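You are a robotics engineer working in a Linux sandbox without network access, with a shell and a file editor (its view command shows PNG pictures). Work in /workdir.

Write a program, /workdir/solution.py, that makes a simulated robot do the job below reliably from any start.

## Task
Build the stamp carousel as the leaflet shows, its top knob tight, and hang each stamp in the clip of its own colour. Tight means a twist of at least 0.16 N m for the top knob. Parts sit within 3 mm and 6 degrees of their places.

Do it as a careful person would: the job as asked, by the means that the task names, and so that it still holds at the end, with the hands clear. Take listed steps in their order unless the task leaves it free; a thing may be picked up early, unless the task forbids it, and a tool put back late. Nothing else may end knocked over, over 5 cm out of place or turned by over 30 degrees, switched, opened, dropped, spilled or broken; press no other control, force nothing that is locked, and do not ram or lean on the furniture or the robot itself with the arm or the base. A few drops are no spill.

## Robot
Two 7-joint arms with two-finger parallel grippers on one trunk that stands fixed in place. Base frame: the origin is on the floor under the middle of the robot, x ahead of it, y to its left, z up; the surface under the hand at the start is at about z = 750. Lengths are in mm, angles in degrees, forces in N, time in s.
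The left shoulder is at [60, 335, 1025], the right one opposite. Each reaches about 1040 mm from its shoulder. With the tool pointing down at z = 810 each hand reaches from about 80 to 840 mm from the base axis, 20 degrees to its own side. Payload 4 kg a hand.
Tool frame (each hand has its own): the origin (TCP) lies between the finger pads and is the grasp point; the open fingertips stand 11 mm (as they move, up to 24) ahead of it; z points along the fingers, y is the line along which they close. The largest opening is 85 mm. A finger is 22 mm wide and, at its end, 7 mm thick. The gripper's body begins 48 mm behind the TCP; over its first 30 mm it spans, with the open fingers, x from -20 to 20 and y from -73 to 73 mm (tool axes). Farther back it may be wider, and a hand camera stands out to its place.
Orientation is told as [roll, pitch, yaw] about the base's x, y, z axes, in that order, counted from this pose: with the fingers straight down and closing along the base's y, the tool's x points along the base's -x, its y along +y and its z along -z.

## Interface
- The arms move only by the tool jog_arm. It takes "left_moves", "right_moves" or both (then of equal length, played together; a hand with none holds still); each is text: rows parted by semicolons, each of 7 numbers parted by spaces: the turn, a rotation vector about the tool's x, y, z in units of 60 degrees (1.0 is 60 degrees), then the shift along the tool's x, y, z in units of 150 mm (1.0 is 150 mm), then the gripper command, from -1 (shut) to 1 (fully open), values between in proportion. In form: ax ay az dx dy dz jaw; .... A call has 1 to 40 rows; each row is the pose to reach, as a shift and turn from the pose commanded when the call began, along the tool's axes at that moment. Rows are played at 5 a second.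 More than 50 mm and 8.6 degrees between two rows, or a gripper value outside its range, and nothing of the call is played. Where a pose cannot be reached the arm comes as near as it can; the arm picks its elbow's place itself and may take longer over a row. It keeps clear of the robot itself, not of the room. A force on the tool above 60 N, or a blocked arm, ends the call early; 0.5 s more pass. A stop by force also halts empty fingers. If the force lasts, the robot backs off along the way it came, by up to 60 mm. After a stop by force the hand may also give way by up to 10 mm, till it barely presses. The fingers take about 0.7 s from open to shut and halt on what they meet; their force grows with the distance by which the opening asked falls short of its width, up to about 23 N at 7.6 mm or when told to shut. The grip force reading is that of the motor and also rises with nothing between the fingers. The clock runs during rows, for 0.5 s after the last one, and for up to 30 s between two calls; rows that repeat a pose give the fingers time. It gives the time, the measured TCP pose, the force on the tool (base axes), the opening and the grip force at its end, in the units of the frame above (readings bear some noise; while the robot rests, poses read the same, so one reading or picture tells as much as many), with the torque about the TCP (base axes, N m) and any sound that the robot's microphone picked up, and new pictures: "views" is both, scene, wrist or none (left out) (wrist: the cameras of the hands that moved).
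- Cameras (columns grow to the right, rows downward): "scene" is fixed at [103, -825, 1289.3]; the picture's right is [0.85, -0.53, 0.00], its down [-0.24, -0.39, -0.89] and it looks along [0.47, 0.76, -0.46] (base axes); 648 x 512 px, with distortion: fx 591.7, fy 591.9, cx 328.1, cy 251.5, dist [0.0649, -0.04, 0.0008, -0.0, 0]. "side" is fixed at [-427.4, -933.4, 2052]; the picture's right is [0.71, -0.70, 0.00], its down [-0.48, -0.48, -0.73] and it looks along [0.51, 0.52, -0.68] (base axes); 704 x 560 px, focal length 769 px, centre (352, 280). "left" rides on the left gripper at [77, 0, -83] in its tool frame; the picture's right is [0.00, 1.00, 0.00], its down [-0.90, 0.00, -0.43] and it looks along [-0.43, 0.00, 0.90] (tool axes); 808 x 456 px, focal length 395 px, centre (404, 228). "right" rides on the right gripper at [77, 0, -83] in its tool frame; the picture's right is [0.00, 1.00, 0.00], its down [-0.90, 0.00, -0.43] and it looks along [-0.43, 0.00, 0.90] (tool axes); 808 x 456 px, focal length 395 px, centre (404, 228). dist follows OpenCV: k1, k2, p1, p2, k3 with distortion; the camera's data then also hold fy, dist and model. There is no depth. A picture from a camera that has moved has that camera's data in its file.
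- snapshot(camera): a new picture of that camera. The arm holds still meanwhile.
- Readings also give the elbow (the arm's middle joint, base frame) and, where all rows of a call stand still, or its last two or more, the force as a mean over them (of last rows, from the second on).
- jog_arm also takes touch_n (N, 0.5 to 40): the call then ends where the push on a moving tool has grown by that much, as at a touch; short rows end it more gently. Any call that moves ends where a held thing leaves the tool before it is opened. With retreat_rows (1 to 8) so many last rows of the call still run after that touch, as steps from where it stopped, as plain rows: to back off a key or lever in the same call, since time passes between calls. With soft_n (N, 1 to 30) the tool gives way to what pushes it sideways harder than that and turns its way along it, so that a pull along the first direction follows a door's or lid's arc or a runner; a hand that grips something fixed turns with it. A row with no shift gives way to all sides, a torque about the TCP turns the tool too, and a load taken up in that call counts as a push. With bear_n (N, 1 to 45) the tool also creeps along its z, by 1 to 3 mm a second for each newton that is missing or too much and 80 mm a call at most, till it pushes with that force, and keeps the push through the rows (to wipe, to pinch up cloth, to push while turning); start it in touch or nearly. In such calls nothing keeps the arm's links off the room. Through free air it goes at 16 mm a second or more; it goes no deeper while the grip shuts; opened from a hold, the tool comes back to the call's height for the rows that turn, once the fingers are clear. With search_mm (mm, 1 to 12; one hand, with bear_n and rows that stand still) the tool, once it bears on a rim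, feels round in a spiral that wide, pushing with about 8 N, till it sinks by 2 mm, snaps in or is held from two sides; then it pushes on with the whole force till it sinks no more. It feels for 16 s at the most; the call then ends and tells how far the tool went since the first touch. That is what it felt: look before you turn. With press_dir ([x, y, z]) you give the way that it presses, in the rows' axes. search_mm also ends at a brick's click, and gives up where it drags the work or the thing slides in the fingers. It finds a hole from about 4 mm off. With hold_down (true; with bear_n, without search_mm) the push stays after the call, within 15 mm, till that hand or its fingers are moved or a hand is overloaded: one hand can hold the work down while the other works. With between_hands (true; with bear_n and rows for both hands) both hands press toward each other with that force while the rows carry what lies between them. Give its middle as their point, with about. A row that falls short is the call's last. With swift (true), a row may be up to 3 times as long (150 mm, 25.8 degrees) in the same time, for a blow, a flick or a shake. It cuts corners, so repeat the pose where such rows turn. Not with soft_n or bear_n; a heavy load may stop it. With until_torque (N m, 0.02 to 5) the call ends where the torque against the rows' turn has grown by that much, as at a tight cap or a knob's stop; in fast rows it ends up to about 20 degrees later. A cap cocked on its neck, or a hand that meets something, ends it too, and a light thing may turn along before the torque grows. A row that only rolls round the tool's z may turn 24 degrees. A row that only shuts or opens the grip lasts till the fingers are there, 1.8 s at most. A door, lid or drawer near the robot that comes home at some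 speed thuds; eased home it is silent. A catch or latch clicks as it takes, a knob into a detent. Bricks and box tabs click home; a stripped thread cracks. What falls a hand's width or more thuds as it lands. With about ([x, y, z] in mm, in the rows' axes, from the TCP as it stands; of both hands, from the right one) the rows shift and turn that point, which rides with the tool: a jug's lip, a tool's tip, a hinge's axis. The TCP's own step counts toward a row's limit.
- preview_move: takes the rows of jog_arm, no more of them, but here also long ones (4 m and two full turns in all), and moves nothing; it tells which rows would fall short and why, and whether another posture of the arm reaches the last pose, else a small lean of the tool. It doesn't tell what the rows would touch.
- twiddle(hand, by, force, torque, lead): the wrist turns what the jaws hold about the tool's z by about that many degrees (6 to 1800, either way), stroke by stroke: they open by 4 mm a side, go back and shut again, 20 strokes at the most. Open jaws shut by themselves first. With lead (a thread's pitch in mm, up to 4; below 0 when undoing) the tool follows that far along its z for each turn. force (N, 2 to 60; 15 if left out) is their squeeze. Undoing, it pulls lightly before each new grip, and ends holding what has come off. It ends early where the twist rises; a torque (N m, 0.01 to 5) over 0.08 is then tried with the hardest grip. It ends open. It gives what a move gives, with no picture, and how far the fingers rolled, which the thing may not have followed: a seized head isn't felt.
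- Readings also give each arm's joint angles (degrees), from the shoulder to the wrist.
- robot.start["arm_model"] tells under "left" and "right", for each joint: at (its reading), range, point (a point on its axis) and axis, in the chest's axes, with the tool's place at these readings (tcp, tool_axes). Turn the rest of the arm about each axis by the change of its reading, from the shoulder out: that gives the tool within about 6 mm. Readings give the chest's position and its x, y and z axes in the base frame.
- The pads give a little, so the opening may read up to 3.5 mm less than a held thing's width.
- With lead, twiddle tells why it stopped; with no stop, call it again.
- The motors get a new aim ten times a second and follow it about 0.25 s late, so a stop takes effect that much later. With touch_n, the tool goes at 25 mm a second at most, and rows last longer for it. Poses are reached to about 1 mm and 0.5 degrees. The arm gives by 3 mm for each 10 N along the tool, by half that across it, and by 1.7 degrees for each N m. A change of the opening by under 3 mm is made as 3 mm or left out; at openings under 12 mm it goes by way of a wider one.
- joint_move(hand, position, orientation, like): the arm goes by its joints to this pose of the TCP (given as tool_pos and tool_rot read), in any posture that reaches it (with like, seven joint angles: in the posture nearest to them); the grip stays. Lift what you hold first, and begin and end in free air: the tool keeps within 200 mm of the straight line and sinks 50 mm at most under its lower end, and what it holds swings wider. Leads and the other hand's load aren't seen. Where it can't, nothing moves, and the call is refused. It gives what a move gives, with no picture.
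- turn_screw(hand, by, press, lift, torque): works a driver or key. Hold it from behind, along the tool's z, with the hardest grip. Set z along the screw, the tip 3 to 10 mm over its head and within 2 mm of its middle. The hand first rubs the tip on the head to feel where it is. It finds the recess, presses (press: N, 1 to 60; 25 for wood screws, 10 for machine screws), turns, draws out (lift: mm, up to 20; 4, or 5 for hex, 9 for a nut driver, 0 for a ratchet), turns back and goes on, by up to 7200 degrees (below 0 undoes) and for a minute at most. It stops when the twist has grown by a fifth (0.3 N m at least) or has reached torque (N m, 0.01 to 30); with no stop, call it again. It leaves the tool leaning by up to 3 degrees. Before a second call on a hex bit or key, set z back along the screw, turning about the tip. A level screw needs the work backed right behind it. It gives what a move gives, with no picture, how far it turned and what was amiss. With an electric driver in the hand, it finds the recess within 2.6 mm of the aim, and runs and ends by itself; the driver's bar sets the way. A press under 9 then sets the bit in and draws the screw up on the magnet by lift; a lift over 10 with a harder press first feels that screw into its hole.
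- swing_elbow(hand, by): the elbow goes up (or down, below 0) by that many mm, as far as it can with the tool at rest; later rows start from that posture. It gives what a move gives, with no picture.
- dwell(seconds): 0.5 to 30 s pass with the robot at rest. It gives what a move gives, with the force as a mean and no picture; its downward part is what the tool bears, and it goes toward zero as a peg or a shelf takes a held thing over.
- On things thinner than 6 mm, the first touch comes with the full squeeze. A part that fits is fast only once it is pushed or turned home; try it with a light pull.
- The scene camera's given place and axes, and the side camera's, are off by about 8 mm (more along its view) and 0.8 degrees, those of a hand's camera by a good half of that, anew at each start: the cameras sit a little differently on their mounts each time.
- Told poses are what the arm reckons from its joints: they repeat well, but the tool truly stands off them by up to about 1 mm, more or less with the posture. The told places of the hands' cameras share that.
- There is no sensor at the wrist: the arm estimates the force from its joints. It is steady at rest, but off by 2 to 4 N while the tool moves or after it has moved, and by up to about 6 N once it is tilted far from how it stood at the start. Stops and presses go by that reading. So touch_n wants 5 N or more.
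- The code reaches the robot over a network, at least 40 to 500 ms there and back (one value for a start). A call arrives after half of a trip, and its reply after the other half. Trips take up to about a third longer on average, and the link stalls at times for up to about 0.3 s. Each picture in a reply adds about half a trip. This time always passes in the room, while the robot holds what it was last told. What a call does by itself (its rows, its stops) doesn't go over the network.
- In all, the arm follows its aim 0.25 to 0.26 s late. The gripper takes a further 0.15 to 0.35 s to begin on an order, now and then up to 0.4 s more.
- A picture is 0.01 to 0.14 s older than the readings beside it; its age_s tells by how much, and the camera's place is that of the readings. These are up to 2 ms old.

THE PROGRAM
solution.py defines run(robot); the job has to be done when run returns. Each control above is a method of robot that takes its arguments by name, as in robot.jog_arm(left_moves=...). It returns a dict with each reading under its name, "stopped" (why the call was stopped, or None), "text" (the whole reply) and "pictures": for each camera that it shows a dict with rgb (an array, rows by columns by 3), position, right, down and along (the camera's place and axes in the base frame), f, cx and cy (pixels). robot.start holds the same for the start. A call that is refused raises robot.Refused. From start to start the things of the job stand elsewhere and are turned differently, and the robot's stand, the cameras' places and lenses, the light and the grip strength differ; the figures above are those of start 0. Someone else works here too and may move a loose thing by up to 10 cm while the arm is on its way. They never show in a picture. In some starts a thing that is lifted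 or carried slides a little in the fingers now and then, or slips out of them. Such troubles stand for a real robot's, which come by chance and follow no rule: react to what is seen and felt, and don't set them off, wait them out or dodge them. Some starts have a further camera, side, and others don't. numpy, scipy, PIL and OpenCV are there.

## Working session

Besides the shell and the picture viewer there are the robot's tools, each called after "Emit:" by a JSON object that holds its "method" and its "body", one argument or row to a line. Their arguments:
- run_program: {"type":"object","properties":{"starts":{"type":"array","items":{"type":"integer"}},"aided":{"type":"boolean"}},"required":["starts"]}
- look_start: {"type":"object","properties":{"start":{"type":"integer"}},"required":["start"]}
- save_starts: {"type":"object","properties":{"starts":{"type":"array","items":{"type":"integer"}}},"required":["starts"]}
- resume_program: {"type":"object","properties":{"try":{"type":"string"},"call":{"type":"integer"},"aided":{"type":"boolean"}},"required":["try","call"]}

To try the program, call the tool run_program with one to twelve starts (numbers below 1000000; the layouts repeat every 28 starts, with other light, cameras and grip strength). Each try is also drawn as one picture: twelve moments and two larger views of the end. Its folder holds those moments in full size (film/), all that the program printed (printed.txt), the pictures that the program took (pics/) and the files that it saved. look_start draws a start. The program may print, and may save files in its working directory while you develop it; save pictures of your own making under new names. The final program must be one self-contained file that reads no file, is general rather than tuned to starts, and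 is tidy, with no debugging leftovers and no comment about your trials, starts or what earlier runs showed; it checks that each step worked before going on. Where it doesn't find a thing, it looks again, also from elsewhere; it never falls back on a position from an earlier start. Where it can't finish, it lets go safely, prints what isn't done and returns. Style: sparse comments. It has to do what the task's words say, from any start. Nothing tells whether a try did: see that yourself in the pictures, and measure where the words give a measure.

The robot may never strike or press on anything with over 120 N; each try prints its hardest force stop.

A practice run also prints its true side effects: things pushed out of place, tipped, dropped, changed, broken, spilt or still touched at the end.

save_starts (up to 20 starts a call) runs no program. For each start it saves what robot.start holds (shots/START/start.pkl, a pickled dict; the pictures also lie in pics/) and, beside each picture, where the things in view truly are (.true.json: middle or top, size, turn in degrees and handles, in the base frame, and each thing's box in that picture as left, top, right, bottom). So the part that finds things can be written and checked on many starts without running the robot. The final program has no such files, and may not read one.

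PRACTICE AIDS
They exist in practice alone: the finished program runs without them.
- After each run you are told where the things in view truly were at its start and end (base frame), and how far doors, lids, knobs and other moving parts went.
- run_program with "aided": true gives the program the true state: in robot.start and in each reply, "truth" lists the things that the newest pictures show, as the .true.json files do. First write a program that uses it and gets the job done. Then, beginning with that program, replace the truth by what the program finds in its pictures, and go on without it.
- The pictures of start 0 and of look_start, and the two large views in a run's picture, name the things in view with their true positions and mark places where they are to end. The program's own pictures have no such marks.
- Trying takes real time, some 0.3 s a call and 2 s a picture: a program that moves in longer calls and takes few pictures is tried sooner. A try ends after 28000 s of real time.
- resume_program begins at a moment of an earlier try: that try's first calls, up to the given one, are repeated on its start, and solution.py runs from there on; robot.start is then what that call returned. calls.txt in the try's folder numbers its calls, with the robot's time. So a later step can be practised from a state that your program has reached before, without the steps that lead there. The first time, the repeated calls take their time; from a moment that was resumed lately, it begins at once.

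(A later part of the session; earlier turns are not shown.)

```bash
cd /workdir && cat src/f_scene.py src/g_watch.py
```

```text
CARRY = TABLE + np.array([92, 135, 205, 260])
PITCH, TWIST = 1.0, 0.26


class Scene:
    """What stands on the table, and the room that it leaves for a hand."""

    def __init__(self):
        self.parts, self.boards, self.cloth = [], [], np.zeros((0, 3))
        self.back, self.wall = math.inf, math.inf

    def set_boards(self, boards):
        """The hands stay over the work area: the leaflets lean behind it, and a wall stands at its left."""
        self.boards = boards
        middle = np.mean([board.pose.p for board in boards], 0)
        self.back, self.wall = middle[0] + 215, middle[1] + 545

    def besides(self, *parts):
        return [part for part in self.parts if part not in parts]

    def fixed_gap(self, points):
        gaps = [points[:, 2] - TABLE, self.wall - points[:, 1]]
        gaps.append(np.maximum((self.back - points[:, 0]) * 0.8 + (points[:, 2] - TABLE) * 0.6, points[:, 2] - TABLE - 275))
        return min(np.min(gaps), *(PLANK.gap(board.pose.local(points)).min() for board in self.boards), 30)

    def hand_room(self, tool, opening, things):
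        centre, half = hand_boxes(opening)
        half = half + np.array([0, 0, 2, 3] * 2 + [3] * 7)[:, None]
        room = self.fixed_gap(tool((centre[:, None] + half[:, None] * CORNERS).reshape(-1, 3)))
        clouds = [(tool.local(self.cloth), np.arange(len(centre)))] if tool.p[2] < TABLE + 100 else []
        for thing in things + self.boards:
            near = np.flatnonzero(box_gap(tool.local(thing.centre), centre, half) < thing.shape.radius + room)
            if len(near):
                points = thing.shape.points if thing.shape is PLANK else thing.shape.cloud
                clouds.append(((tool.inverse() @ thing.pose)(points), near))
        for points, near in clouds:
            for k in near:
                close = points[abs(points[:, 2] - centre[k, 2]) < half[k, 2] + room]
                room = min(room, box_gap(close, centre[k], half[k]).min(initial=room))
        return room

    def part_room(self, part, things):
        points, room = part.pose(part.shape.cloud[::3]), 30
        for thing in things:
            if np.linalg.norm(thing.centre - part.centre) < thing.shape.radius + part.shape.radius + room:
                room = min(room, thing.shape.gap(thing.pose.local(points)).min())
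        return room

    def floor(self, place, radius):
        """Height of the level ground within that radius, or None at an edge or off the boards' span."""
        corners = np.vstack([board.pose(CORNERS * (135, 105, 0)) for board in self.boards])[:, :2]
        if cv2.pointPolygonTest(cv2.convexHull(np.float32(corners)), (float(place[0]), float(place[1])), True) < radius / 2:
            return None
        inside = min((abs(board.pose.local(np.r_[place[:2], 0])[:2]) - (135, 105)).max() for board in self.boards)
        return TABLE if inside > radius else TABLE + BOARD if inside < -radius else None


class Grip:
    """How a part sits in the hand, for a camera heading round its axis and a tilt of the fingers to it."""

    def __init__(self, part, band, spin, tilt):
        height, radius, depth = band
        axes = hand_down(spin, tilt)
        # A part that lies low is taken with the pads' lower corners.
        corner = (depth - 11) * np.clip(2 * (part.pose.R @ axes)[2, 0], -1, 1) * (lean(part.pose.R) > 45)
        self.waist, self.width, self.opening = UP * height, 2 * radius, 2 * radius + 12
        self.pose = Pose(self.waist - axes @ (corner, 0, fingertip(self.width) - depth), axes).inverse()

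    def tool(self, pose):
        return pose @ self.pose.inverse()

    def tilt(self):
        return math.degrees(math.atan2(self.pose.R[0, 2], -self.pose.R[2, 2]))


class Route:
    """A checked way in: where the hand hovers, in which posture, and where it ends."""

    def __init__(self, arm, hover, posture, goal, cost):
        self.arm, self.hover, self.posture, self.goal, self.cost = arm, hover, posture, goal, cost


class Arm:
    def __init__(self, robot, name, scene):
        self.robot, self.name, self.scene = robot, name, scene
        self.side = 1 if name == "left" else -1
        start = robot.start
        self.chain = Chain(start["arm_model"][name], Pose(start["chest position"], np.array(start["chest axes"]).T))
        self.camera, self.held, self.grip, self.parked = Camera(), None, None, False
        self.first = View(start["pictures"][name], self.camera, 85.0)
        self.offsets = [self.first.tool.p - start[f"{name}_tool_pos"]]
        self.note(start)
        self.aim, self.opening = self.tool, 85.0

    def note(self, reply):
        def reading(key):
            return np.array(reply[f"{self.name}_{key}"], float)

        self.joints, self.width, self.force = reading("joint angles"), float(reading("grip_width")), reading("ft_force")
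        axes = Rotation.from_euler("xyz", reading("tool_rot"), degrees=True).as_matrix() @ DOWN
        self.told = reading("tool_pos")
        self.tool = Pose(self.told + np.median(self.offsets, 0), axes)

    def settle(self, reply, goal):
        """Takes in a reply. True if the hand got there."""
        self.note(reply)
        miss, give = goal.offset(self.tool), 0.4 * np.linalg.norm(self.force)
        arrived = not reply["stopped"] and np.linalg.norm(miss[:3]) < 3.5 + give and np.linalg.norm(miss[3:]) < 2.5
        self.aim, self.parked = goal if arrived else self.tool, False
        if self.held and self.width < self.grip.width / 2:
            part = self.let_go()
            raise Mishap(f"the {part.name} slipped out of the fingers")
        return arrived

    def let_go(self):
        part, self.held = self.held, None
        part.pose = self.tool @ self.grip.pose
        return part

    def play(self, poses, **options):
        inverse = self.aim.inverse()
        rows = [[*turn_of((inverse @ pose).R) / 60, *(inverse @ pose).p / 150, self.opening / 42.5 - 1] for pose in poses]
        text = ";".join(" ".join(f"{value:.5f}" for value in row) for row in rows)
        return self.settle(self.robot.jog_arm(**{f"{self.name}_moves": text}, **options), poses[-1])

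    def slide(self, *goals, step=40.0, **options):
        """Straight moves through the goals. True if the hand got there."""
        poses = [self.aim]
        for goal in goals:
            poses += poses[-1].path(goal, step)
        return all(self.play(poses[k:k + 18], **options) for k in range(1, len(poses), 18))

    def creep(self, goal, touch):
        """A straight move that ends at a touch. True if the hand got there, or nearly."""
        return any(self.slide(goal, touch_n=touch) or np.linalg.norm(goal.p - self.tool.p) < 2.2 for _ in range(2))

    def feel(self):
        """Circles with a light push till the held part sinks, and follows it down."""
        self.play([self.aim] * 2, bear_n=8, search_mm=4, press_dir=(-self.aim.R[2]).tolist())
        self.aim = self.tool

    def jaws(self, opening):
        self.opening = opening
        self.play([self.aim] * 2)

    def twiddle(self, angle):
        """Turns the knob. Gives how far the fingers rolled and whether the twist stopped them."""
        reply = self.robot.twiddle(hand=self.name, by=angle, force=15, torque=TWIST, lead=PITCH)
        self.note(reply)
        self.aim, self.opening = self.tool, self.width
        return reply["fingers rolled"], "torque asked" in (reply["stopped"] or "")

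    def look(self):
        view = View(self.robot.snapshot(camera=self.name)["pictures"][self.name], self.camera, self.width)
        self.offsets.append(view.tool.p - self.told)
        return view

    def strain(self, q):
        """A cost for a posture; infinite where it will not do."""
        margin, joints = self.chain.margin(q), self.chain.forward(q)[2]
        if margin < 2 or joints[3, 1] > self.scene.wall - 60 or joints[3, 1] * self.side < 40:
            return math.inf
        return 0.05 * abs(q[2]) + 0.6 * max(0, 14 - margin) + 8 * (q[5] < 0)

    def trace(self, q, poses):
        """The posture after straight moves through the poses, and the worst strain on the way."""
        last, worst = self.chain.forward(q)[0], self.strain(q)
        for goal in poses:
            for pose in last.path(goal, 25):
                q = self.chain.follow(q, pose)
                if q is None or self.chain.margin(q) < 1:
                    return None, math.inf
                worst = max(worst, self.strain(q))
            last = goal
        return q, worst

    def perch(self, pose, height):
        """The pose raised till the hand and its load are at that height, and kept within easy reach."""
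        centre, half = hand_boxes(40)
        low = (pose(centre)[:, 2] - half @ abs(pose.R[2])).min()
        if self.held:
            low = min(low, (pose @ self.grip.pose)(self.held.shape.cloud[::7])[:, 2].min())
        pose = pose + UP * max(0, height - low)
        out = pose(self.chain.wrist) - self.chain.shoulder
        farthest = math.sqrt(max(705 ** 2 - out[2] ** 2, 1))
        return pose + unit(out * (1, 1, 0)) * min(0, farthest - across(out))

    def route(self, poses):
        """The best way to play the poses, from the first on, or None if the arm cannot."""
        postures = [(self.strain(q), q) for q in self.chain.postures(poses[-1], (0, -18, 18, -36, 36, -60, 60))]
        for cost, q in sorted(postures, key=lambda posture: posture[0])[:5]:
            if cost < math.inf:
                q, cost = self.trace(q, poses[-2::-1])
            if cost < math.inf and self.trace(q, [self.perch(poses[0], CARRY[0] + 20)])[1] < math.inf:
                return Route(self, poses[0], q, poses[-1], cost)
        return None

    def room(self, tool):
        room = self.scene.hand_room(tool, self.width, self.scene.parts)
        if self.held:
            load = self.held.at(tool @ self.grip.pose)
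            room = min(room, self.scene.part_room(load, self.scene.parts), self.scene.fixed_gap(load.cloud()[::5]))
        return room

    def lifts(self, pose, posture):
        """For each carrying height, a pose that is reached from there by a clear straight move, and its posture."""
        least = min(3, self.room(pose) - 1)
        for height in CARRY:
            perch = self.perch(pose, height)
            q = self.trace(posture, [perch])[0]
            if q is None or any(self.room(step) < least for step in pose.path(perch, 20)):
                return
            yield perch, q

    def transits(self, route):
        """Ways to the route's hover, the lowest first: up, across by the joints, down."""
        ways = [(*a, *b) for a in self.lifts(self.aim, self.joints) for b in self.lifts(route.hover, route.posture)]
        for up, start, over, end in sorted(ways, key=lambda way: way[0].p[2] + way[2].p[2]):
            steps = np.linspace(start, end, int(abs(end - start).max() / 5) + 2)
            if all(self.room(self.chain.forward(q)[0]) > 16 for q in steps):
                yield up, over, end

    def swing(self, goal, posture):
        angles = Rotation.from_matrix(goal.R @ DOWN).as_euler("xyz", degrees=True)
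        try:
            reply = self.robot.joint_move(hand=self.name, position=(goal.p + self.told - self.tool.p).tolist(),
                                          orientation=angles.tolist(), like=posture.tolist())
        except self.robot.Refused:
            return False
        if not self.settle(reply, goal):
            raise Mishap(f"the {self.name} arm was held up")
        return True

    def cross(self, route):
        for up, over, posture in itertools.islice(self.transits(route), 4):
            if np.linalg.norm(up.p - self.aim.p) > 1 and not self.slide(up):
                raise Mishap(f"the {self.name} hand could not rise")
            if self.swing(over, posture):
                return True
        return False

    def travel(self, route):
        """Goes to above the route's hover, if need be by way of a high place before the shoulder."""
        if self.cross(route):
            return
        for side in (0, -90, 90, 180):
            middle = self.route([Pose(self.chain.shoulder * (1, 0.75, 0) + (370, 0, TABLE + 300), hand_down(side))])
            if middle and self.cross(middle) and self.cross(route):
                return
        raise Mishap(f"the {self.name} hand found no way there")

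    def descend(self, route):
        if np.linalg.norm(route.hover.p - self.aim.p) > 1 and not self.slide(route.hover):
            raise Mishap(f"the {self.name} hand could not come down")

    def go(self, route):
        self.travel(route)
        self.descend(route)

    def park(self):
        if not self.parked:
            self.go(self.route([Pose(self.chain.shoulder * (1, 1, 0) + (250, 0, TABLE + 310), hand_down(0))]))
            self.parked = True


STACK = {"first sleeve": FOOT_TOP, "large wheel": FOOT_TOP + SLEEVE, "second sleeve": FOOT_TOP + SLEEVE + HUB,
         "small wheel": FOOT_TOP + 2 * SLEEVE + HUB, "knob": FOOT_TOP + 2 * SLEEVE + 2 * HUB}
BELIEVABLE = 0.5
WIDE_FIT = 8, 5, 3, 2, 2


def is_stamp(part):
    return part.shape in (LARGE_STAMP, SMALL_STAMP)


def is_wheel(part):
    return part.shape in (LARGE_WHEEL, SMALL_WHEEL)


def resting(part, sideways):
    level = lean(part.pose.R) < 2.5
    return Prior(part, [sideways, sideways, 1.0] + [0.2 if level else 2.0] * 2 + [3 * sideways])


class Watch:
    """Finds the parts with the hands' cameras and keeps track of them."""

    def __init__(self, robot):
        self.scene = Scene()
        self.arms = [Arm(robot, name, self.scene) for name in ("left", "right")]
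        self.foot = Part("foot", FOOT)
        self.parts = {part.name: part for part in kit()}
        self.given_up, self.dice = [], np.random.default_rng(0)

    def loose(self):
        return [part for part in self.scene.parts if not part.mounted and part is not self.foot]

    def mounted(self):
        return [part for part in self.scene.parts if part.mounted]

    def missing(self):
        held = [arm.held for arm in self.arms]
        return [part for part in self.parts.values() if part not in self.scene.parts and part not in held]

    def forget(self, parts):
        self.scene.parts = self.scene.besides(*parts)
        for part in parts:
            part.mounted = False

    def wheel_of(self, stamp):
        return self.parts["large wheel" if stamp.shape is LARGE_STAMP else "small wheel"]

    def seat(self, part):
        """Where the part belongs. A stamp's label faces outward; the others keep their turn."""
        if not is_stamp(part):
            return stood_up(part.pose, self.foot.pose.p + UP * STACK[part.name])
        wheel = self.wheel_of(part)
        out = wheel.pose.R @ toward(90 * wheel.colours.index(part.colours[0]))
        return Pose(wheel.pose(5 * UP) + wheel.shape.reach * out - part.shape.seat * UP, yawed(heading(out) + 90))

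    def take(self, arm):
        for other in self.arms:
            if other is not arm:
                other.park()
        return arm

    def nearest(self, place):
        return min(self.arms, key=lambda arm: (not arm.held, across(place - arm.chain.shoulder)))

    def view_from(self, arm, place, side):
        """A picture with the camera high over that place, or as near as the arm gets."""
        place = np.r_[place[:2], TABLE + (290 if arm.held else 232)] - 77 * toward(side)
        place[:2] = np.minimum(place[:2], (self.scene.back, self.scene.wall - 130))
        out = (place - arm.chain.shoulder) * (1, 1, 0)
        place += unit(out) * (np.clip(across(out), 250, 600 if arm.held else 630) - across(out))
        route = arm.route([Pose(place, hand_down(side))])
        if route is None:
            return []
        self.take(arm).go(route)
        if not arm.held and arm.width < 60:
            arm.jaws(85)
        return [arm.look()]

    def circle(self, place):
        """Pictures of a place from three sides."""
        arm, start = self.nearest(place), self.dice.uniform(-25, 25)
        sides = start + np.array([180, -100 * arm.side, 10 * arm.side])
        return [view for side in sides for view in self.view_from(arm, place + 95 * toward(side), side)]

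    def tour(self, arm, middle):
        stops = (-290, 250, 180), (-150, 250, 180), (-60, 40, -90), (-60, 210, -90), (130, 250, 0), (-60, 400, 90)
        return [view for x, y, side in stops for view in self.view_from(arm, middle + (x, arm.side * y, 0), arm.side * side)]

    def survey(self):
        views = {arm: [arm.first] for arm in self.arms}
        score, pose = find_foot([arm.first for arm in self.arms])
        middle = pose.p if score > 0.2 else np.mean([arm.tool.p for arm in self.arms], 0) + (80, -40, 0)
        self.scene.wall = max(middle[1] + 520, 470)
        for shift in (0, -70, 70):
            for arm, own in views.items():
                own += self.tour(arm, middle + (shift, 0, 0))
                calibrate_on_pads(own)
                balance_colours(own)
            everything = sum(views.values(), [])
            score, self.foot.pose = find_foot(everything)
            boards = find_boards(everything)
            if score > 0.3 and len(boards) == 2:
                break
        else:
            raise Trouble("the foot and the two boards were not found")
        priors = [Prior(part, [10, 10, 0.3, 0.05, 0.05, 5]) for part in [self.foot] + boards]
        fit(priors, everything, WIDE_FIT, calibrate=True)
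        self.scene.set_boards(boards)
        self.scene.parts = [self.foot]
        self.seek(everything)
        for arm, own in views.items():
            near = [part for part in self.scene.parts if len(best_views(part.centre, own, 3)) > 2]
            fit([resting(part, 3) for part in near], own, (3, 2, 2), self.scene.parts, calibrate=True)
        self.mark_cloth(Plan(everything))

    def mark_cloth(self, plan):
        places = plan.places()[::5, ::5][plan.blur(plan.paint("cloth", TABLE + 15), 8)[::5, ::5] > 0.4]
        places = places[places[:, 0] < self.scene.back]
        for part in self.scene.parts:
            places = places[np.linalg.norm(places - part.centre[:2], axis=1) > part.shape.radius + 15]
        self.scene.cloth = np.vstack([np.c_[places, np.full(len(places), TABLE + height)] for height in (15, 35)])

    def seek(self, views, least=BELIEVABLE + 0.06):
        for part in self.missing():
            score, pose = find(part, views, self.scene.parts)
            if score > least:
                part.pose, part.label = pose, 0.0
                read_label(part, views, self.scene.parts)
                self.scene.parts.append(part)

    def doubted(self, views, parts):
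        """The parts that the views show not to be where they were; those just nudged are followed."""
        gone = []
        for part in parts:
            score, share = np.array([likeness(part, view, self.scene.parts) for view in views]).T
            if share.max() > 0.7 and score @ share / share.sum() < BELIEVABLE:
                trial = part.at(part.pose)
                fit([resting(trial, 2)], views, WIDE_FIT, self.scene.parts)
                if agreement(trial, views, self.scene.parts) < BELIEVABLE - 0.1:
                    gone.append(part)
                else:
                    part.pose = trial.pose
        return gone

    def review(self, views):
        if views:
            self.forget(self.doubted(views, self.loose()))
            self.seek(views)

    def hunt(self):
        """Finds lost parts again: first round their last places, then all over the table."""
        for part in self.missing():
            if part in self.missing() and part.pose is not None:
                self.review(self.circle(part.centre))
        middle = np.mean([board.pose.p for board in self.scene.boards], 0) + (60, 0, 0)
        for arm in self.arms:
            if self.missing():
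                self.review(self.tour(arm, middle + self.dice.uniform(-45, 45, 3)))
        self.given_up = self.missing()

    def check_hold(self, arm, view):
        """Measures how the part sits in the fingers."""
        part, waist, results = arm.held, arm.grip.waist, []
        for swing, shift in grid((0, 12, -12, 25, -25, 40, -40), (0, 4, 8)):
            trial = part.at(view.tool @ arm.grip.pose)
            Prior(trial, [1] * 6, pivot=waist).move(np.r_[-shift * UP, swing * view.tool.R[:, 1]])
            fit([Prior(trial, [3, 0.5, 3, 0.7, 5, 8], view.tool.R, waist)], [view], WIDE_FIT)
            results.append((agreement(trial, [view]) - 0.02 * bool(results), trial.pose))
            if results[-1][0] > 0.7 or (len(results) == 9 and max(score for score, _ in results) > 0.58):
                break
        score, part.pose = max(results, key=lambda result: result[0])
        read_label(part, [view], [])
        arm.grip.pose = view.tool.inverse() @ part.pose
        return score > BELIEVABLE - 0.1

    def carry_along(self, base, before):
        """What hangs on the foot or on a wheel follows it."""
        for part in self.mounted():
            if base is self.foot:
                part.pose = part.pose + (base.pose.p - before.p)
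            elif is_stamp(part) and self.wheel_of(part) is base:
                part.pose = base.pose @ before.inverse() @ part.pose

    def check_wheel(self, wheel, views, others):
        """Measures a mounted wheel's turn and tilt; it spins freely."""
        before, seat = wheel.pose, self.seat(wheel)
        others = [part for part in others if not (part.mounted and is_stamp(part) and self.wheel_of(part) is wheel)]

        def fitted(spin):
            trial = wheel.at(spun(seat, spin))
            fit([Prior(trial, [0.7, 0.7, 0.7, 1.5, 1.5, 8], pivot=np.zeros(3))], views, WIDE_FIT, others)
            return agreement(trial, views, others), trial.pose

        score, pose = fitted(0)
        if score < BELIEVABLE and max(likeness(wheel, view, others)[1] for view in views) > 0.2:
            spins = sorted(range(0, 360, 5), key=lambda spin: -agreement(wheel.at(spun(seat, spin)), views, others))
            score, pose = max([(score + 0.08, pose)] + [fitted(spin) for spin in spins[:3]], key=lambda result: result[0])
        if score > 0.3:
            wheel.pose = pose
            self.carry_along(wheel, before)
        return score

    def check_carousel(self, views):
        """Measures where the foot and its wheels stand. False if the views do not show them there."""
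        others = self.scene.parts + [arm.held for arm in self.arms if arm.held]
        before = self.foot.pose
        fit([Prior(self.foot, [3, 3, 0.7, 0.1, 0.1, 0.1], pivot=np.zeros(3))], views, WIDE_FIT, others)
        self.carry_along(self.foot, before)
        scores = [self.check_wheel(wheel, views, others) for wheel in filter(is_wheel, self.mounted())]
        return agreement(self.foot, views, others) > 0.4 or max(scores, default=0) > BELIEVABLE

    def find_carousel(self):
        for _ in range(3):
            views, before = self.circle(self.foot.pose.p), self.foot.pose
            if views and self.check_carousel(views):
                return views
            score, pose = find_foot(views) if views else (0, None)
            if score > 0.3:
                before, self.foot.pose = self.foot.pose, pose
                self.carry_along(self.foot, before)
                if self.check_carousel(views):
                    return views
        raise Trouble("the carousel is no longer to be found")

    def seen_seated(self, part, views):
        """True if the views show the part in its place; it then counts as mounted."""
        seat, pivot = self.seat(part), UP * (part.shape.seat if is_stamp(part) else 0)
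        if is_stamp(part) and across(part.centre - seat.p) < 10:
            seat = stood_up(part.pose, seat.p)
        trial, others = part.at(seat), self.scene.besides(part)
        if is_wheel(part):
            self.check_wheel(trial, views, others)
        else:
            fit([Prior(trial, [1.5, 1.5, 1.5, 3, 3, 10], pivot=pivot)], views, WIDE_FIT, others)
        off = np.linalg.norm(trial.pose(pivot) - seat(pivot))
        if agreement(trial, views, others) < BELIEVABLE - 0.08 or off > 3 or lean(trial.pose.R) > 6:
            return False
        self.scene.parts = others + [part]
        part.pose, part.mounted = trial.pose, True
        return True
```

```bash
cd /workdir && cat src/h_plan.py src/i_job.py
```

```text
REACH = 590
SLANTED = 0, -25, 25, -45, 45, -58, 58, -34, 34
ANY_TILT = -90, 90, -65, 65, -115, 115, -125, 125, -135, 135


def off_line(points, a, b):
    """Level distances of the points from the stretch between a and b."""
    points, way = (points - a)[..., :2], (b - a)[:2]
    t = np.clip(points @ way / max(way @ way, 1e-9), 0, 1)
    return np.linalg.norm(points - t[..., None] * way, axis=-1)


class Planner(Watch):
    """Chooses grips, arms and ways."""

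    site = None

    def grips(self, part, tilts):
        """Ways to take the part where it lies, with their costs, the roomiest first."""
        options, lying = [], across(part.pose.R[:, 2]) > 0.7
        spins = heading(part.pose.R[2]) + np.array([0, 180, 14, -14, 166, -166, 28, -28, 152, -152]) if lying else range(0, 360, 15)
        bands = part.shape.bands if lean(part.pose.R) > 135 else part.shape.bands[:1]
        for band, spin, tilt in itertools.product(bands, spins, tilts):
            grip = Grip(part, band, spin, tilt)
            tool = grip.tool(part.pose)
            if (lean(-tool.R) > 62 or self.scene.hand_room(tool, grip.width, []) < 1
                    or self.scene.hand_room(tool, grip.width, [part]) < -0.7):
                continue
            for spare in (12, 6):
                grip.opening = grip.width + spare
                room = min(self.scene.hand_room(backed(tool, back), grip.opening, self.scene.besides(part)) + 1.5 * (not back)
                           for back in (0, 12, 24, 45))
                if room > 2.5 and self.scene.hand_room(tool, grip.opening, [part]) > 1:
                    cost = 30 / room + (lean(-tool.R) ** 2 + tilt ** 2 * (abs(tilt) < 60)) / 600 + 6 - spare / 2
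                    options.append((cost + 8 * abs(tool.R[2, 1]) * lying, grip))
                    break
        return sorted(options, key=lambda option: option[0])

    def pick_route(self, arm, part, grip):
        tool = grip.tool(part.pose)
        route = arm.route([backed(tool, 45), tool])
        lifted = [part.pose + rise * UP for rise in (20, 45, 70)] if part is not self.foot else []
        if route and lifted and (arm.trace(route.posture, [tool, grip.tool(lifted[-1])])[1] == math.inf
                                 or not self.clear_way(part, grip, lifted[::-1], self.loose(), 0.5)):
            return None
        return route

    def clear_way(self, part, grip, places, skip=(), need=2.5):
        """The tool poses that take the part through the places, if hand and part have room."""
        things = self.scene.besides(part)
        way = places[:1] + [pose for a, b in zip(places, places[1:]) for pose in a.path(b, 15)]
        for pose in way[::-1]:
            if (self.scene.hand_room(grip.tool(pose), grip.width + 9 * (pose is way[-1]), things) < need
                    or self.scene.part_room(part.at(pose), [thing for thing in things if thing not in skip]) < need):
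                return None
        return [grip.tool(pose) for pose in places]

    def lowest_hold(self, grip, seat):
        """Where a part must be let go, since the spindle would meet the hand."""
        for rise in range(0, 70, 2):
            if self.scene.hand_room(grip.tool(seat + rise * UP), grip.width + 9, [self.foot]) > 2:
                break
        return seat + rise * UP

    def spindle_route(self, arm, part, grip):
        stack = [other for other in self.mounted() if not is_stamp(other)] + [self.foot]
        spins = -135 * arm.side - heading(grip.pose.R[0]) + np.array([0, 30, -30, 60, -60, 90, -90, 135, -135, 180])
        if part.shape is SMALL_WHEEL:
            spins = [heading(self.parts["large wheel"].pose.R[:, 0]) + 45]
        routes = []
        for spin in spins if abs(grip.tilt()) < 15 else ():
            hover = Pose(self.foot.pose.p + UP * (SPINDLE_TOP + 18), yawed(spin))
            seat = Pose(self.foot.pose.p + UP * STACK[part.name], hover.R)
            tools = self.clear_way(part, grip, [hover, self.lowest_hold(grip, seat)], stack, 1.9)
            routes += filter(None, [tools and arm.route(tools)])
            if routes and routes[-1].cost < 1:
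                break
        return min(routes, key=lambda route: route.cost, default=None)

    def clip_way(self, stamp, spin):
        """The stamp's poses before its clip, in its mouth and in its seat."""
        seat = self.seat(stamp)
        return [spun(seat + shift, spin) for shift in (10 * UP - 24 * seat.R[:, 1], 10 * UP, 0 * UP)]

    def clip_route(self, arm, stamp, grip):
        routes, large = [], stamp.shape is LARGE_STAMP
        for spin in (0, 180) if large else (0, 90, 180, 270):
            way = self.clip_way(stamp, spin)
            tools = self.clear_way(stamp, grip, [way[0] + 30 * UP] + way, [self.wheel_of(stamp)])
            route = tools and arm.route(tools)
            if route:
                askew = wrap(heading(tools[0].R[:, 0]) - heading(way[0].p - way[1].p), 180)
                route.cost += abs(askew) / 6 + spin / 6 * large
                routes.append(route)
        return min(routes, key=lambda route: route.cost, default=None)

    def mount_route(self, arm, part, grip):
        return (self.clip_route if is_stamp(part) else self.spindle_route)(arm, part, grip)

    def free_spots(self, arm, part):
        """Roomy level places within the arm's easy reach and off the carousel's ground, the best first."""
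        places = grid(np.arange(250, 700, 15.0), np.arange(-480, 480, 15.0), [0])
        radius = np.hypot(*part.shape.cloud[:, :2].T).max() + 4
        things = [other.cloud()[::25] for other in self.scene.besides(part)] + [self.scene.cloth[::3]]
        room = np.linalg.norm(places[:, None, :2] - np.vstack(things)[:, :2], axis=-1).min(1) - radius
        reach = np.hypot(*(places - arm.chain.shoulder)[:, :2].T)
        costs = np.hypot(*(places - part.centre)[:, :2].T) / 90 + 300 / np.clip(room, 1, 70) + abs(reach - 450) / 50
        fit_for = (room > 12) & (reach > 310) & (reach < 600) & (off_line(places, self.foot.pose.p, self.site) > 135 + radius)
        spots = []
        for place in places[fit_for][np.argsort(costs[fit_for])]:
            floor = all(across(place - spot) > 40 for spot in spots) and self.scene.floor(place, radius)
            if floor:
                spots.append(place + floor * UP)
        return spots[:8]

    def rest_route(self, arm, part, grip, slant, spots):
        """A way to put the part down on one of the spots, with its axis at that slant."""
        tilt = grip.tilt() - math.copysign(slant, grip.tilt())
        for rank, spot in enumerate(spots if abs(tilt) < 65 else ()):
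            inward, routes = heading(arm.chain.shoulder - spot), []
            for side in inward + (tilt > 0) * 180 + np.array([0, 40, -40, 80, -80, 120, -120, 180]):
                R = hand_down(side, tilt) @ grip.pose.R
                R = R if slant else shortest_turn(R[:, 2], UP) @ R
                if slant and abs(wrap(heading(R[:, 2]) - inward)) > 85:
                    continue
                pose = Pose(spot - R @ part.shape.centre * (1, 1, 0) - UP * lowest(part.shape, R[None])[0], R)
                tools = self.clear_way(part, grip, [pose + 35 * UP, pose], need=1 if slant or is_wheel(part) else 5)
                if tools and self.scene.hand_room(backed(tools[1], 45), grip.width + 9, self.scene.besides(part)) > 5:
                    routes += filter(None, [arm.route(tools)])
                if routes and routes[-1].cost < 2:
                    break
            if routes:
                best = min(routes, key=lambda route: route.cost)
                best.cost += rank / 2
                return best
        return None

    def plan(self, part, tilts, onward):
        """The cheapest (cost, route, grip) with which the part can be taken and then carried on, or None."""
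        plans = []
        for cost, grip in self.grips(part, tilts):
            best = min((plan[0] for plan in plans), default=math.inf)
            if cost > best - 0.5 or len(plans) >= 24:
                break
            for arm in self.arms:
                pick = self.pick_route(arm, part, grip)
                total = pick and cost + pick.cost + max(0, across(part.centre - arm.chain.shoulder) - 550) / 20
                rest = pick and total < best and onward(arm, part, grip)
                if rest:
                    plans.append((total + rest.cost, pick, grip))
        return min(plans, key=lambda plan: plan[0], default=None)

    def plan_shift(self, part):
        """A plan that stands the part up on a free spot or, failing that, lays it there."""
        spots = {arm: self.free_spots(arm, part) for arm in self.arms}
        poses = [part.pose]
        if part.shape is TUBE and lean(part.pose.R) > 45:
            poses.append(part.pose @ Pose(UP * SLEEVE, turn([180, 0, 0])))
        for slant, tilts in (0, (0,)), (0, SLANTED), (90, ANY_TILT), (102, ANY_TILT):
            plans = []
            for part.pose in poses:
                plan = self.plan(part, tilts, lambda arm, _, grip: self.rest_route(arm, part, grip, slant, spots[arm]))
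                plans += [(plan, part.pose)] if plan else []
            if plans:
                plan, part.pose = min(plans, key=lambda entry: entry[0][0])
                return plan
        return None

    def in_the_way(self, site):
        """Loose parts that would hinder the foot on its way to that site, or the work there."""
        found = []
        for part in self.loose():
            points = part.cloud()[::9]
            needed = 70 if part.name in ("first sleeve", "large wheel") else 112
            needed += 30 * (lean(part.pose.R) > 45)
            path = off_line(points, self.foot.pose.p, site).min() if across(site - self.foot.pose.p) > 1 else math.inf
            if off_line(points, site, site).min() < needed or path < 70:
                found.append(part)
        return found

    def choose_site(self):
        """Where to build: both arms must reach all round the spindle."""
        here = self.foot.pose.p
        places = [place for place in grid(np.arange(400, 620, 15.0), np.arange(-120, 121, 15.0), [here[2]])
                  if self.scene.floor(place, 70) == TABLE]

        def cost(place):
            far = max(across(place - arm.chain.shoulder) for arm in self.arms)
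            moving = 0 if place is here else 5 + across(place - here) / 100 + max(0, far - 530) / 40
            return moving + 3 * len(self.in_the_way(place)) + max(0, far - REACH)

        self.site = min([here] + places, key=cost)


class Job(Planner):
    """Handles the parts, step by step."""

    tight = False

    def check_pick(self, arm, part):
        """Looks whether the part and its neighbours still lie as they did."""
        view = arm.look()
        gone = self.doubted([view], [other for other in self.loose() if across(other.centre - part.centre) < 120])
        if gone:
            self.forget(gone)
            raise Mishap(f"the {gone[0].name} is no longer where it was")
        return view

    def pick(self, part, route, grip):
        arm = self.take(route.arm)
        arm.travel(route)
        if arm.aim.p[2] > route.hover.p[2] + 15:
            self.check_pick(arm, part)
        arm.opening = grip.opening
        arm.descend(route)
        arm.jaws(grip.opening)
        view, trial = self.check_pick(arm, part), part.at(part.pose)
        fit([resting(trial, 3)], [view], WIDE_FIT, self.scene.parts)
        there, tool = agreement(trial, [view], self.scene.parts) > BELIEVABLE - 0.1, grip.tool(trial.pose)
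        if there and arm.slide(backed(tool, 25)) and arm.creep(tool, 10):
            arm.jaws(0)
            if abs(arm.width + 1 - grip.width) < 4:
                self.forget([part])
                arm.held, arm.grip, part.pose = part, grip, trial.pose
                return arm
            arm.jaws(grip.opening)
        arm.slide(route.hover)
        if part is not self.foot:
            self.forget([part])
        raise Mishap(f"the fingers missed the {part.name}")

    def lift(self, arm):
        start = arm.aim
        if not (arm.slide(start + 12 * UP, step=6) and arm.slide(start + 70 * UP)):
            raise Mishap(f"the {arm.held.name} could not be lifted")
        self.check_hold(arm, arm.look())

    def release(self, arm, back=45):
        part = arm.let_go()
        self.scene.parts.append(part)
        arm.jaws(arm.grip.width + 9)
        arm.slide(backed(arm.aim, back), step=20)
        return part

    def put_down(self, arm):
        part = arm.held
        spots = self.free_spots(arm, part)
        route = next(filter(None, (self.rest_route(arm, part, arm.grip, slant, spots) for slant in (0, 90, 102))), None)
        if route is None:
            raise Trouble(f"there is no room to put the {part.name} down")
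        rest = route.goal @ arm.grip.pose
        self.take(arm).go(route)
        self.check_hold(arm, arm.look())
        arm.slide(arm.grip.tool(rest + 8 * UP))
        arm.slide(arm.grip.tool(rest + -1 * UP), step=4, touch_n=6)
        self.release(arm)
        view = arm.look()
        fit([resting(part, 3)], [view], WIDE_FIT, self.scene.parts)
        if agreement(part, [view], self.scene.parts) < BELIEVABLE:
            self.forget([part])

    def shift(self, part):
        """Stands or lays the part on a free spot. False if it cannot be taken as things lie."""
        plan = self.plan_shift(part)
        if plan:
            arm = self.pick(part, *plan[1:])
            self.lift(arm)
            self.put_down(arm)
        return bool(plan)

    def make_room(self, part):
        """Shifts the part itself if it can be taken, else a neighbour."""
        near = sorted(self.loose(), key=lambda other: across(other.centre - part.centre))
        if not any(self.shift(other) for other in near if across(other.centre - part.centre) < 150):
            self.forget([part])
            raise Mishap(f"there is no way to take the {part.name}")

    def tidy(self, wanted=None):
        """Empties the hands of all but the wanted part, and finds what was lost."""
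        if self.foot not in self.scene.parts:
            self.leave_foot()
        for arm in self.arms:
            if arm.held and arm.held is not wanted:
                self.put_down(arm)
        lost = [part for part in self.missing() if part is wanted or part not in self.given_up]
        if lost and not any(arm.held for arm in self.arms):
            self.hunt()

    def move_foot(self):
        shift = (self.site - self.foot.pose.p) * (1, 1, 0)

        def onward(arm, foot, grip):
            tools = self.clear_way(foot, grip, [foot.pose + 10 * UP, foot.pose + shift + 10 * UP], need=4)
            route = self.pick_route(arm, foot, grip)
            return tools and arm.trace(route.posture, tools)[1] < math.inf and route

        plan = self.plan(self.foot, (0,), onward) or self.plan(self.foot, SLANTED[1:3], onward)
        if not plan:
            raise Mishap("there is no way to carry the foot")
        arm = self.pick(self.foot, *plan[1:])
        start = arm.aim
        arm.slide(start + 15 * UP, step=5)
        arm.slide(start + 15 * UP + shift, step=12)
        self.leave_foot()

    def leave_foot(self):
        arm = min(self.arms, key=lambda arm: across(arm.tool.p - self.foot.pose.p) * (arm.held is not self.foot))
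        if arm.held:
            arm.slide(arm.aim + -15 * UP, step=5, touch_n=18)
            arm.let_go()
        self.foot.pose = Pose([*self.foot.pose.p[:2], TABLE])
        self.scene.parts.append(self.foot)
        arm.jaws(40)
        arm.slide(arm.aim + 70 * UP, step=20)
        if not self.check_carousel([arm.look()]):
            self.find_carousel()

    def prepare(self):
        """Clears the ground round the carousel and brings the foot within reach of both arms."""
        self.choose_site()
        for _ in range(12):
            try:
                self.tidy()
                if across(self.site - self.foot.pose.p) < 12:
                    self.site = self.foot.pose.p
                if any(self.shift(part) for part in self.in_the_way(self.site)):
                    continue
                if across(self.site - self.foot.pose.p) < 12:
                    return
                self.move_foot()
            except Mishap as mishap:
                print(mishap)
                if self.foot in self.scene.parts and not self.missing():
                    self.find_carousel()
                    self.choose_site()

    def approach(self, arm, route):
        """Carries the part to the route's hover; measures it and the carousel from above and there."""
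        arm.travel(route)
        if arm.aim.p[2] > route.hover.p[2] + 5:
            self.check_work(arm, route)
        arm.descend(route)
        self.check_work(arm, route)

    def check_work(self, arm, route=None):
        view, before, seat = arm.look(), arm.grip.pose, self.seat(arm.held)
        if not self.check_hold(arm, view):
            raise Mishap(f"the {arm.held.name} cannot be made out in the fingers")
        if not self.check_carousel([view]):
            self.find_carousel()
            raise Mishap("the carousel was not seen in its place")
        change = before.offset(arm.grip.pose)
        if route and (across(self.seat(arm.held).p - seat.p) > 8 or np.linalg.norm(change[3:]) > 8):
            raise Mishap(f"the way for the {arm.held.name} has changed")

    def lower(self, arm, pose):
        """Lowers the held part over the spindle; its tip and the step below the thread are felt for."""
        goal = arm.grip.tool(pose)
        arm.slide(arm.grip.tool(Pose([*pose.p[:2], self.foot.pose.p[2] + SPINDLE_TOP + 3], pose.R)))
        start = arm.aim
        for _ in range(4):
            if arm.slide(goal, touch_n=6) or arm.tool.p[2] < goal.p[2] + 2.2:
                return
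            arm.feel()
            goal = Pose([*arm.tool.p[:2], min(goal.p[2], arm.tool.p[2] + 1)], goal.R)
        arm.slide(Pose([*arm.tool.p[:2], start.p[2] + 15], start.R), step=15)
        raise Mishap(f"the {arm.held.name} did not go over the spindle")

    def slip_on(self, arm):
        seat = self.seat(arm.held)
        if arm.held.shape is SMALL_WHEEL:
            seat = Pose(seat.p, yawed(heading(self.parts["large wheel"].pose.R[:, 0]) + 45))
        self.lower(arm, self.lowest_hold(arm.grip, seat))
        self.release(arm, 70).pose = seat

    def screw_on(self, arm):
        knob = arm.held
        seat = self.seat(knob)
        self.lower(arm, Pose(self.foot.pose.p + UP * (SPINDLE_TOP - 5.5), seat.R))
        arm.slide(arm.aim + -2 * UP, touch_n=5)
        self.scene.parts.append(arm.let_go())
        if lean(-arm.aim.R) > 3:
            arm.jaws(arm.grip.width + 12)
        self.tighten(arm, knob)

    def tighten(self, arm, knob):
        """Turns till the twist has stopped the fingers twice in a row."""
        self.tight, stopped = False, False
        for _ in range(12):
            if arm.opening:
                grip = Grip(knob, KNOB.bands[0], heading(arm.aim.R[:, 0]), 0)
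                arm.slide(grip.tool(Pose(self.seat(knob).p + UP)))
            before, (rolled, stopped) = stopped, arm.twiddle(540)
            self.tight = before and stopped and rolled < 60
            if self.tight:
                break
        knob.pose = self.seat(knob)
        arm.slide(arm.aim + 60 * UP, step=20)

    def hang(self, arm):
        stamp = arm.held

        def way():
            spin = 90 * round(wrap(heading(stamp.pose.R[:, 0]) - heading(self.seat(stamp).R[:, 0])) / 90)
            return [arm.grip.tool(pose) for pose in self.clip_way(stamp, spin)]

        before, mouth, _ = way()
        if arm.slide(before, step=15) and arm.creep(mouth, 10):
            view = arm.look()
            if self.check_hold(arm, view) and self.check_carousel([view]) and across(way()[1].p - arm.tool.p) < 4:
                arm.slide(way()[2], step=5, touch_n=6)
                self.release(arm)
                return
        arm.slide(before, before + 45 * UP, step=12)
        raise Mishap(f"the {stamp.name} did not enter its clip")

    def confirm(self, arm, part):
        """Checks that the part sits in its place, if need be from other sides too."""
        views = [arm.look()]
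        if not (self.check_carousel(views) and self.seen_seated(part, views)):
            self.forget([part])
            if not self.seen_seated(part, self.find_carousel()):
                raise Mishap(f"the {part.name} is not in its place")

    def fetch(self, part):
        """Takes the part up for mounting; None if it first had to be looked for or moved."""
        if part in self.missing():
            if part.pose is not None and self.seen_seated(part, self.find_carousel()):
                return None
            raise Mishap(f"the {part.name} was not found")
        plan = self.plan(part, (0,), self.mount_route)
        if plan is None:
            if not any(self.shift(other) for other in self.in_the_way(self.foot.pose.p) if other is not part):
                self.make_room(part)
            return None
        arm = self.pick(part, *plan[1:])
        self.lift(arm)
        return arm

    def mount(self, part):
        failures = 0
        for _ in range(14):
            try:
                self.site = self.foot.pose.p
                self.tidy(part if failures % 3 < 2 else None)
                arm = next((arm for arm in self.arms if arm.held is part), None) or self.fetch(part)
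                route = arm and self.mount_route(arm, part, arm.grip)
                if route:
                    self.approach(arm, route)
                    (self.hang if is_stamp(part) else self.screw_on if part.shape is KNOB else self.slip_on)(arm)
                    self.confirm(arm, part)
                elif arm:
                    self.put_down(arm)
            except Mishap as mishap:
                print(mishap)
                failures += 1
            if part.mounted or failures > 6:
                break
        return part.mounted

    def build(self):
        for step in (["first sleeve"], ["large wheel"], [colour + " stamp" for colour in LARGE_COLOURS], ["second sleeve"],
                     ["small wheel"], ["knob"], [colour + " stamp" for colour in SMALL_COLOURS]):
            parts = [self.parts[name] for name in step if not self.parts[name].mounted]
            for part in sorted(parts, key=lambda part: lean(part.pose.R) if part.pose else 180):
                if not self.mount(part) and not is_stamp(part):
                    raise Trouble(f"the {part.name} could not be mounted")

    def inspect(self):
        """Looks the carousel over. A stamp that a second round of views misses too counts as lost."""
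        self.tidy()
        doubted = list(filter(is_stamp, self.mounted()))
        for _ in range(2):
            if doubted:
                views = self.find_carousel()
                doubted = [part for part in doubted if not self.seen_seated(part, views)]
        self.forget(doubted)

    def undone(self):
        names = [f"the {name} is not in its place" for name, part in self.parts.items() if not part.mounted]
        return names + ["the knob is not tight"] * (not self.tight)

    def finish(self):
        """Lets go of whatever is still held and takes the hands away."""
        for arm in sorted(self.arms, key=lambda arm: not arm.held):
            try:
                if arm.held is self.foot:
                    self.leave_foot()
                elif arm.held:
                    self.put_down(arm)
            except Trouble:
                if arm.held:
                    arm.slide(arm.aim + (TABLE + 20 - arm.aim.p[2]) * UP, touch_n=6)
                    self.release(arm)
            try:
                arm.park()
            except Trouble:
                arm.slide(arm.aim + 60 * UP)


def run(robot):
    job = Job(robot)
    try:
        job.survey()
        job.prepare()
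        for _ in range(2):
            job.build()
            job.inspect()
            if not job.undone():
                break
    except (Trouble, robot.Refused) as trouble:
        print(trouble)
    job.finish()
    print("Not done: " + "; ".join(job.undone()) if job.undone() else "The carousel is built and all stamps hang.")
```

```bash
cd /workdir && cat dev/dry.py dev/dbg.py dev/lib.py; ls runs tmp
```

```text
import sys
exec(open('/workdir/dev/lib.py').read())
class Fake:
    class Refused(Exception): pass
    def __init__(s, lay):
        s.start=pickle.load(open(f'shots/{lay}/start.pkl','rb')); s.arms={}; s.n=0; s.low=99
    def bind(s, job):
        s.job=job
        for a in job.arms: s.arms[a.name]=dict(arm=a,q=a.joints.copy(),pose=a.tool,w=85.)
    def reply(s,**k):
        r=dict(stopped=None,text='',time=s.n,**k); s.n+=1
        for n,a in s.arms.items():
            r[n+'_joint angles']=a['q']; r[n+'_grip_width']=a['w']; r[n+'_ft_force']=np.zeros(3)
            r[n+'_tool_pos']=a['pose'].p-a['arm'].offsets[0]; r[n+'_tool_rot']=Rotation.from_matrix(a['pose'].R@DOWN).as_euler('xyz',degrees=True)
        return r
    def jog_arm(s,left_moves=None,right_moves=None,**k):
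        a=s.arms['left' if left_moves else 'right']; P=a['pose']
        for row in (left_moves or right_moves).split(';'):
            x=np.array(row.split(),float); g=P@Pose(x[3:6]*150,turn(x[:3]*60)); q=a['arm'].chain.follow(a['q'],g)
            if q is None or a['arm'].chain.margin(q)<0: print('   FALLS SHORT',g.p,a['q']); break
            a['q'],a['pose']=q,g; a['w']=42.5*(x[6]+1) if x[6]>-0.99 else s.gw
        return s.reply()
    def joint_move(s,hand,position,orientation,like):
        a=s.arms[hand]; a['q']=np.array(like); a['pose']=Pose(position+a['arm'].offsets[0],Rotation.from_euler('xyz',orientation,degrees=True).as_matrix()@DOWN); return s.reply()
    def twiddle(s,hand,**k):
        s.arms[hand]['w']=44; r=s.reply(**{'fingers rolled':10}); r['stopped']='torque asked'; return r
def dry(lay,edit=None):
    rb=Fake(lay); job=Job(rb); rb.bind(job); P,B=load_found(lay); T0=time.time()
    job.scene.set_boards(B); job.foot.pose=[p for p in P if p.name=='foot'][0].pose; job.scene.parts=[job.foot]
    for p in P:
        if p.name!='foot': job.parts[p.name].pose=p.pose; job.scene.parts.append(job.parts[p.name])
    if edit: edit(job)
    _pick=job.pick; out=[]
    def pick(part,route,grip):
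        rb.gw=grip.width; out.append('%s/%s%s t%.0f c%.0f'%(part.name[:4]+part.name.split()[-1][0],route.arm.name[0],'' if lean(part.pose.R)<5 else ' L%.0f'%lean(part.pose.R),grip.tilt(),route.cost)); return _pick(part,route,grip)
    job.pick=pick
    def hold(arm,view): arm.held.pose=arm.tool@arm.grip.pose; return True
    job.check_hold=hold; job.check_carousel=lambda v:True; job.doubted=lambda v,p:[]; job.find_carousel=lambda:[]
    def seated(part,views): part.mounted=True; return True
    job.seen_seated=seated
    def hunt():
        for p in job.missing(): print('   hunt',p.name); job.scene.parts.append(p)
    job.hunt=hunt
    f0=job.foot.pose.p
    try: job.prepare(); job.build()
    except Trouble as t: print('  TROUBLE',t)
    job.finish(); print(lay,'%.0fs'%(time.time()-T0),'calls',rb.n,f0[:2].round(),job.foot.pose.p[:2].round(),job.undone(),'|',', '.join(out),flush=True)
Arm.look=lambda s:None
def fit(*a,**k): pass
def agreement(*a,**k): return 1
if __name__=='__main__':
    for l in sys.argv[1:]: dry(int(l))


import pickle, time
np.set_printoptions(precision=1, suppress=True, linewidth=200)
_play, _swing, _hold, _car, _look = Arm.play, Arm.swing, Job.check_hold, Job.check_carousel, Arm.look
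def _settle(self, reply, goal, _f=Arm.settle):
    try: return _f(self, reply, goal)
    finally:
        self.t = reply["time"]; self.reply = reply
        LOG.write("%6.1f %s to %s miss %s F %s M %s w %.1f %s\n" % (reply["time"], self.name[0], goal.p, goal.offset(self.tool), self.force, self.moment.round(2).tolist(), self.width, reply["stopped"] or "")); LOG.flush()
Arm.settle = _settle
LOG = open("log.txt", "w")
def log(*a): LOG.write(" ".join(map(str, a)) + "\n"); LOG.flush()
def _lk(self):
    v = _look(self); self.last = v; log("       look e", self.aim.offset(v.tool).round(2).tolist()); return v
Arm.look = _lk
SHOTS = []
def crop(v, parts, size=260, half=None, at=None, text=""):
    U = np.vstack([v.pixels(p.pose(outline(p, v, parts)[0])) for p in parts])
    at = parts[0].centre if at is None else at; c = v.pixels(at)
    h = (half or parts[0].shape.radius * 1.2) * v.focal / max(v.eye.local(at)[2], 30); s = size / 2 / h
    A = np.array([[s, 0, size / 2 - c[0] * s], [0, s, size / 2 - c[1] * s]])
    im = cv2.warpAffine((255 * (v.rgb / 255.) ** .7).astype(np.uint8), A, (size, size), flags=cv2.INTER_CUBIC)
    for u in U @ A[:, :2].T + A[:, 2]:
        if (u >= 0).all() and (u < size - 1).all(): im[int(u[1] + .5), int(u[0] + .5)] = (0, 255, 0)
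    cv2.putText(im, text, (2, 12), 0, .42, (255, 255, 0)); SHOTS.append(im[..., ::-1].copy())
    ims = SHOTS + [SHOTS[0] * 0] * (-len(SHOTS) % 6); k = (len(SHOTS) - 1) // 24; ims = ims[24 * k:]
    cv2.imwrite("fits%d.png" % k, np.vstack([np.hstack(ims[i:i + 6]) for i in range(0, len(ims), 6)]))
def _h(self, arm, view=None):
    g = arm.grip; s = _hold(self, arm, view); w = waist(arm.held.shape)
    log("       hold", arm.held.name, "%.2f" % s, arm.grip(w) - g(w), g.offset(arm.grip)[3:]); crop(arm.last, [arm.held], text="%.0f hold %.2f" % (arm.t, s)); return s
Job.check_hold = _h
def _c(self, arm, view):
    p = self.foot.pose; s = _car(self, arm, view); log("       foot %.2f" % s, self.foot.pose.p, p.offset(self.foot.pose)[:3])
    crop(view, [self.foot] + [q for q in self.scene.parts if q.mounted] + [arm.held] * bool(arm.held), half=75, at=self.foot.pose.p + 80 * UP, text="%.0f foot %.2f" % (arm.t, s)); return s
Job.check_carousel = _c
import pickle,time,glob,json,sys,os,re
os.chdir('/workdir')
for _f in sorted(glob.glob('src/[a-y]_*.py')): exec(compile(open(_f).read(),_f,'exec'))
np.set_printoptions(precision=2,suppress=True,linewidth=170)
def survey_dir(s): return sorted(glob.glob(f'runs/00[67]_start{s}'))[-1]
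LAY=[0,3,7,10,11,13,17,19,20,21,23,26]
def load_views(s):
    L=pickle.load(open(survey_dir(s)+'/log.pkl','rb')); C={'left':Camera(),'right':Camera()}
    V=[View(c,C[h],w) for h,c,w in L]
    for v,(h,c,w) in zip(V,L): v.hand=h
    return V,C
def truth_of(s):
    T={}
    for f in glob.glob(f'shots/{s}/pics/*.true.json'):
        for t in json.load(open(f))['things']:
            if 'centre' in t: T[(t['name'],tuple(t['centre']))]=t
    return list(T.values())
def crop(v,parts,size=200,half=None,at=None,gamma=.7):
    U=[v.pixels(p.pose(outline(p,v)[0])) for p in parts]; U=np.vstack(U) if U else np.zeros((0,2))
    c=v.pixels(parts[0].centre if at is None else at)
    if half is None: half=parts[0].shape.radius*1.15
    h=half*v.focal/max(v.eye.local(parts[0].centre if at is None else at)[2],30); s=size/2/h
    A=np.array([[s,0,size/2-c[0]*s],[0,s,size/2-c[1]*s]])
    im=cv2.warpAffine((255*(v.rgb/255.)**gamma).astype(np.uint8),A,(size,size),flags=cv2.INTER_CUBIC)
    for u in U@A[:,:2].T+A[:,2]:
        if (u>=0).all() and (u<size-1).all(): im[int(u[1]+.5),int(u[0]+.5)]=(0,255,0)
    return im[...,::-1].copy()
def sheet(ims,n,path='tmp/a.png'):
    ims=list(ims); ims+=[ims[0]*0]*(-len(ims)%n); cv2.imwrite(path,np.vstack([np.hstack(ims[i:i+n]) for i in range(0,len(ims),n)]))
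def match(p,T):
    key={'knob':'knob','first sleeve':'sleeve','second sleeve':'sleeve','large wheel':'large clip','small wheel':'small clip','foot':'foot','board':'board'}.get(p.name,p.name.split()[0]+' hand')
    c=[t for t in T if key in t['name']]
    if not c: return None
    return min(c,key=lambda t:np.linalg.norm(p.centre-t['centre']))
def load_found(s,views=False):
    L,cal=pickle.load(open(f'tmp/found{s}.pkl','rb')); K={p.name:p for p in kit()}; P=[];B=[]
    for n,p,R in L:
        if n=='board': B.append(Part(n,PLANK,(),Pose(p,R)))
        elif n=='foot': P.append(Part(n,FOOT,(),Pose(p,R)))
        else: P.append(K[n].at(Pose(p,R)))
    if not views: return P,B
    V,C=load_views(s)
    for h in C: C[h].error,C[h].grey=cal[h]
    for v in V: v.remount()
    return P,B,V
runs:
003_start0
004_start0
005_start0
006_start0
007_start10
007_start11
007_start13
007_start17
007_start19
007_start20
007_start21
007_start23
007_start26
007_start3
007_start5
007_start7
008_start19
009_start19
010_start19
011_start19
012_start19
013_start19
014_start19
015_start19
016_start19
017_start19
018_start19
019_start24

tmp:
a.png
a20.png
b.png
cal.pkl
d1.txt
d2.txt
found0.pkl
found10.pkl
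found11.pkl
found13.pkl
found17.pkl
found19.pkl
found20.pkl
found21.pkl
found23.pkl
found26.pkl
found3.pkl
found7.pkl
scenes0.png
scenes12.png
scenes18.png
scenes24.png
scenes6.png
src_v1
```

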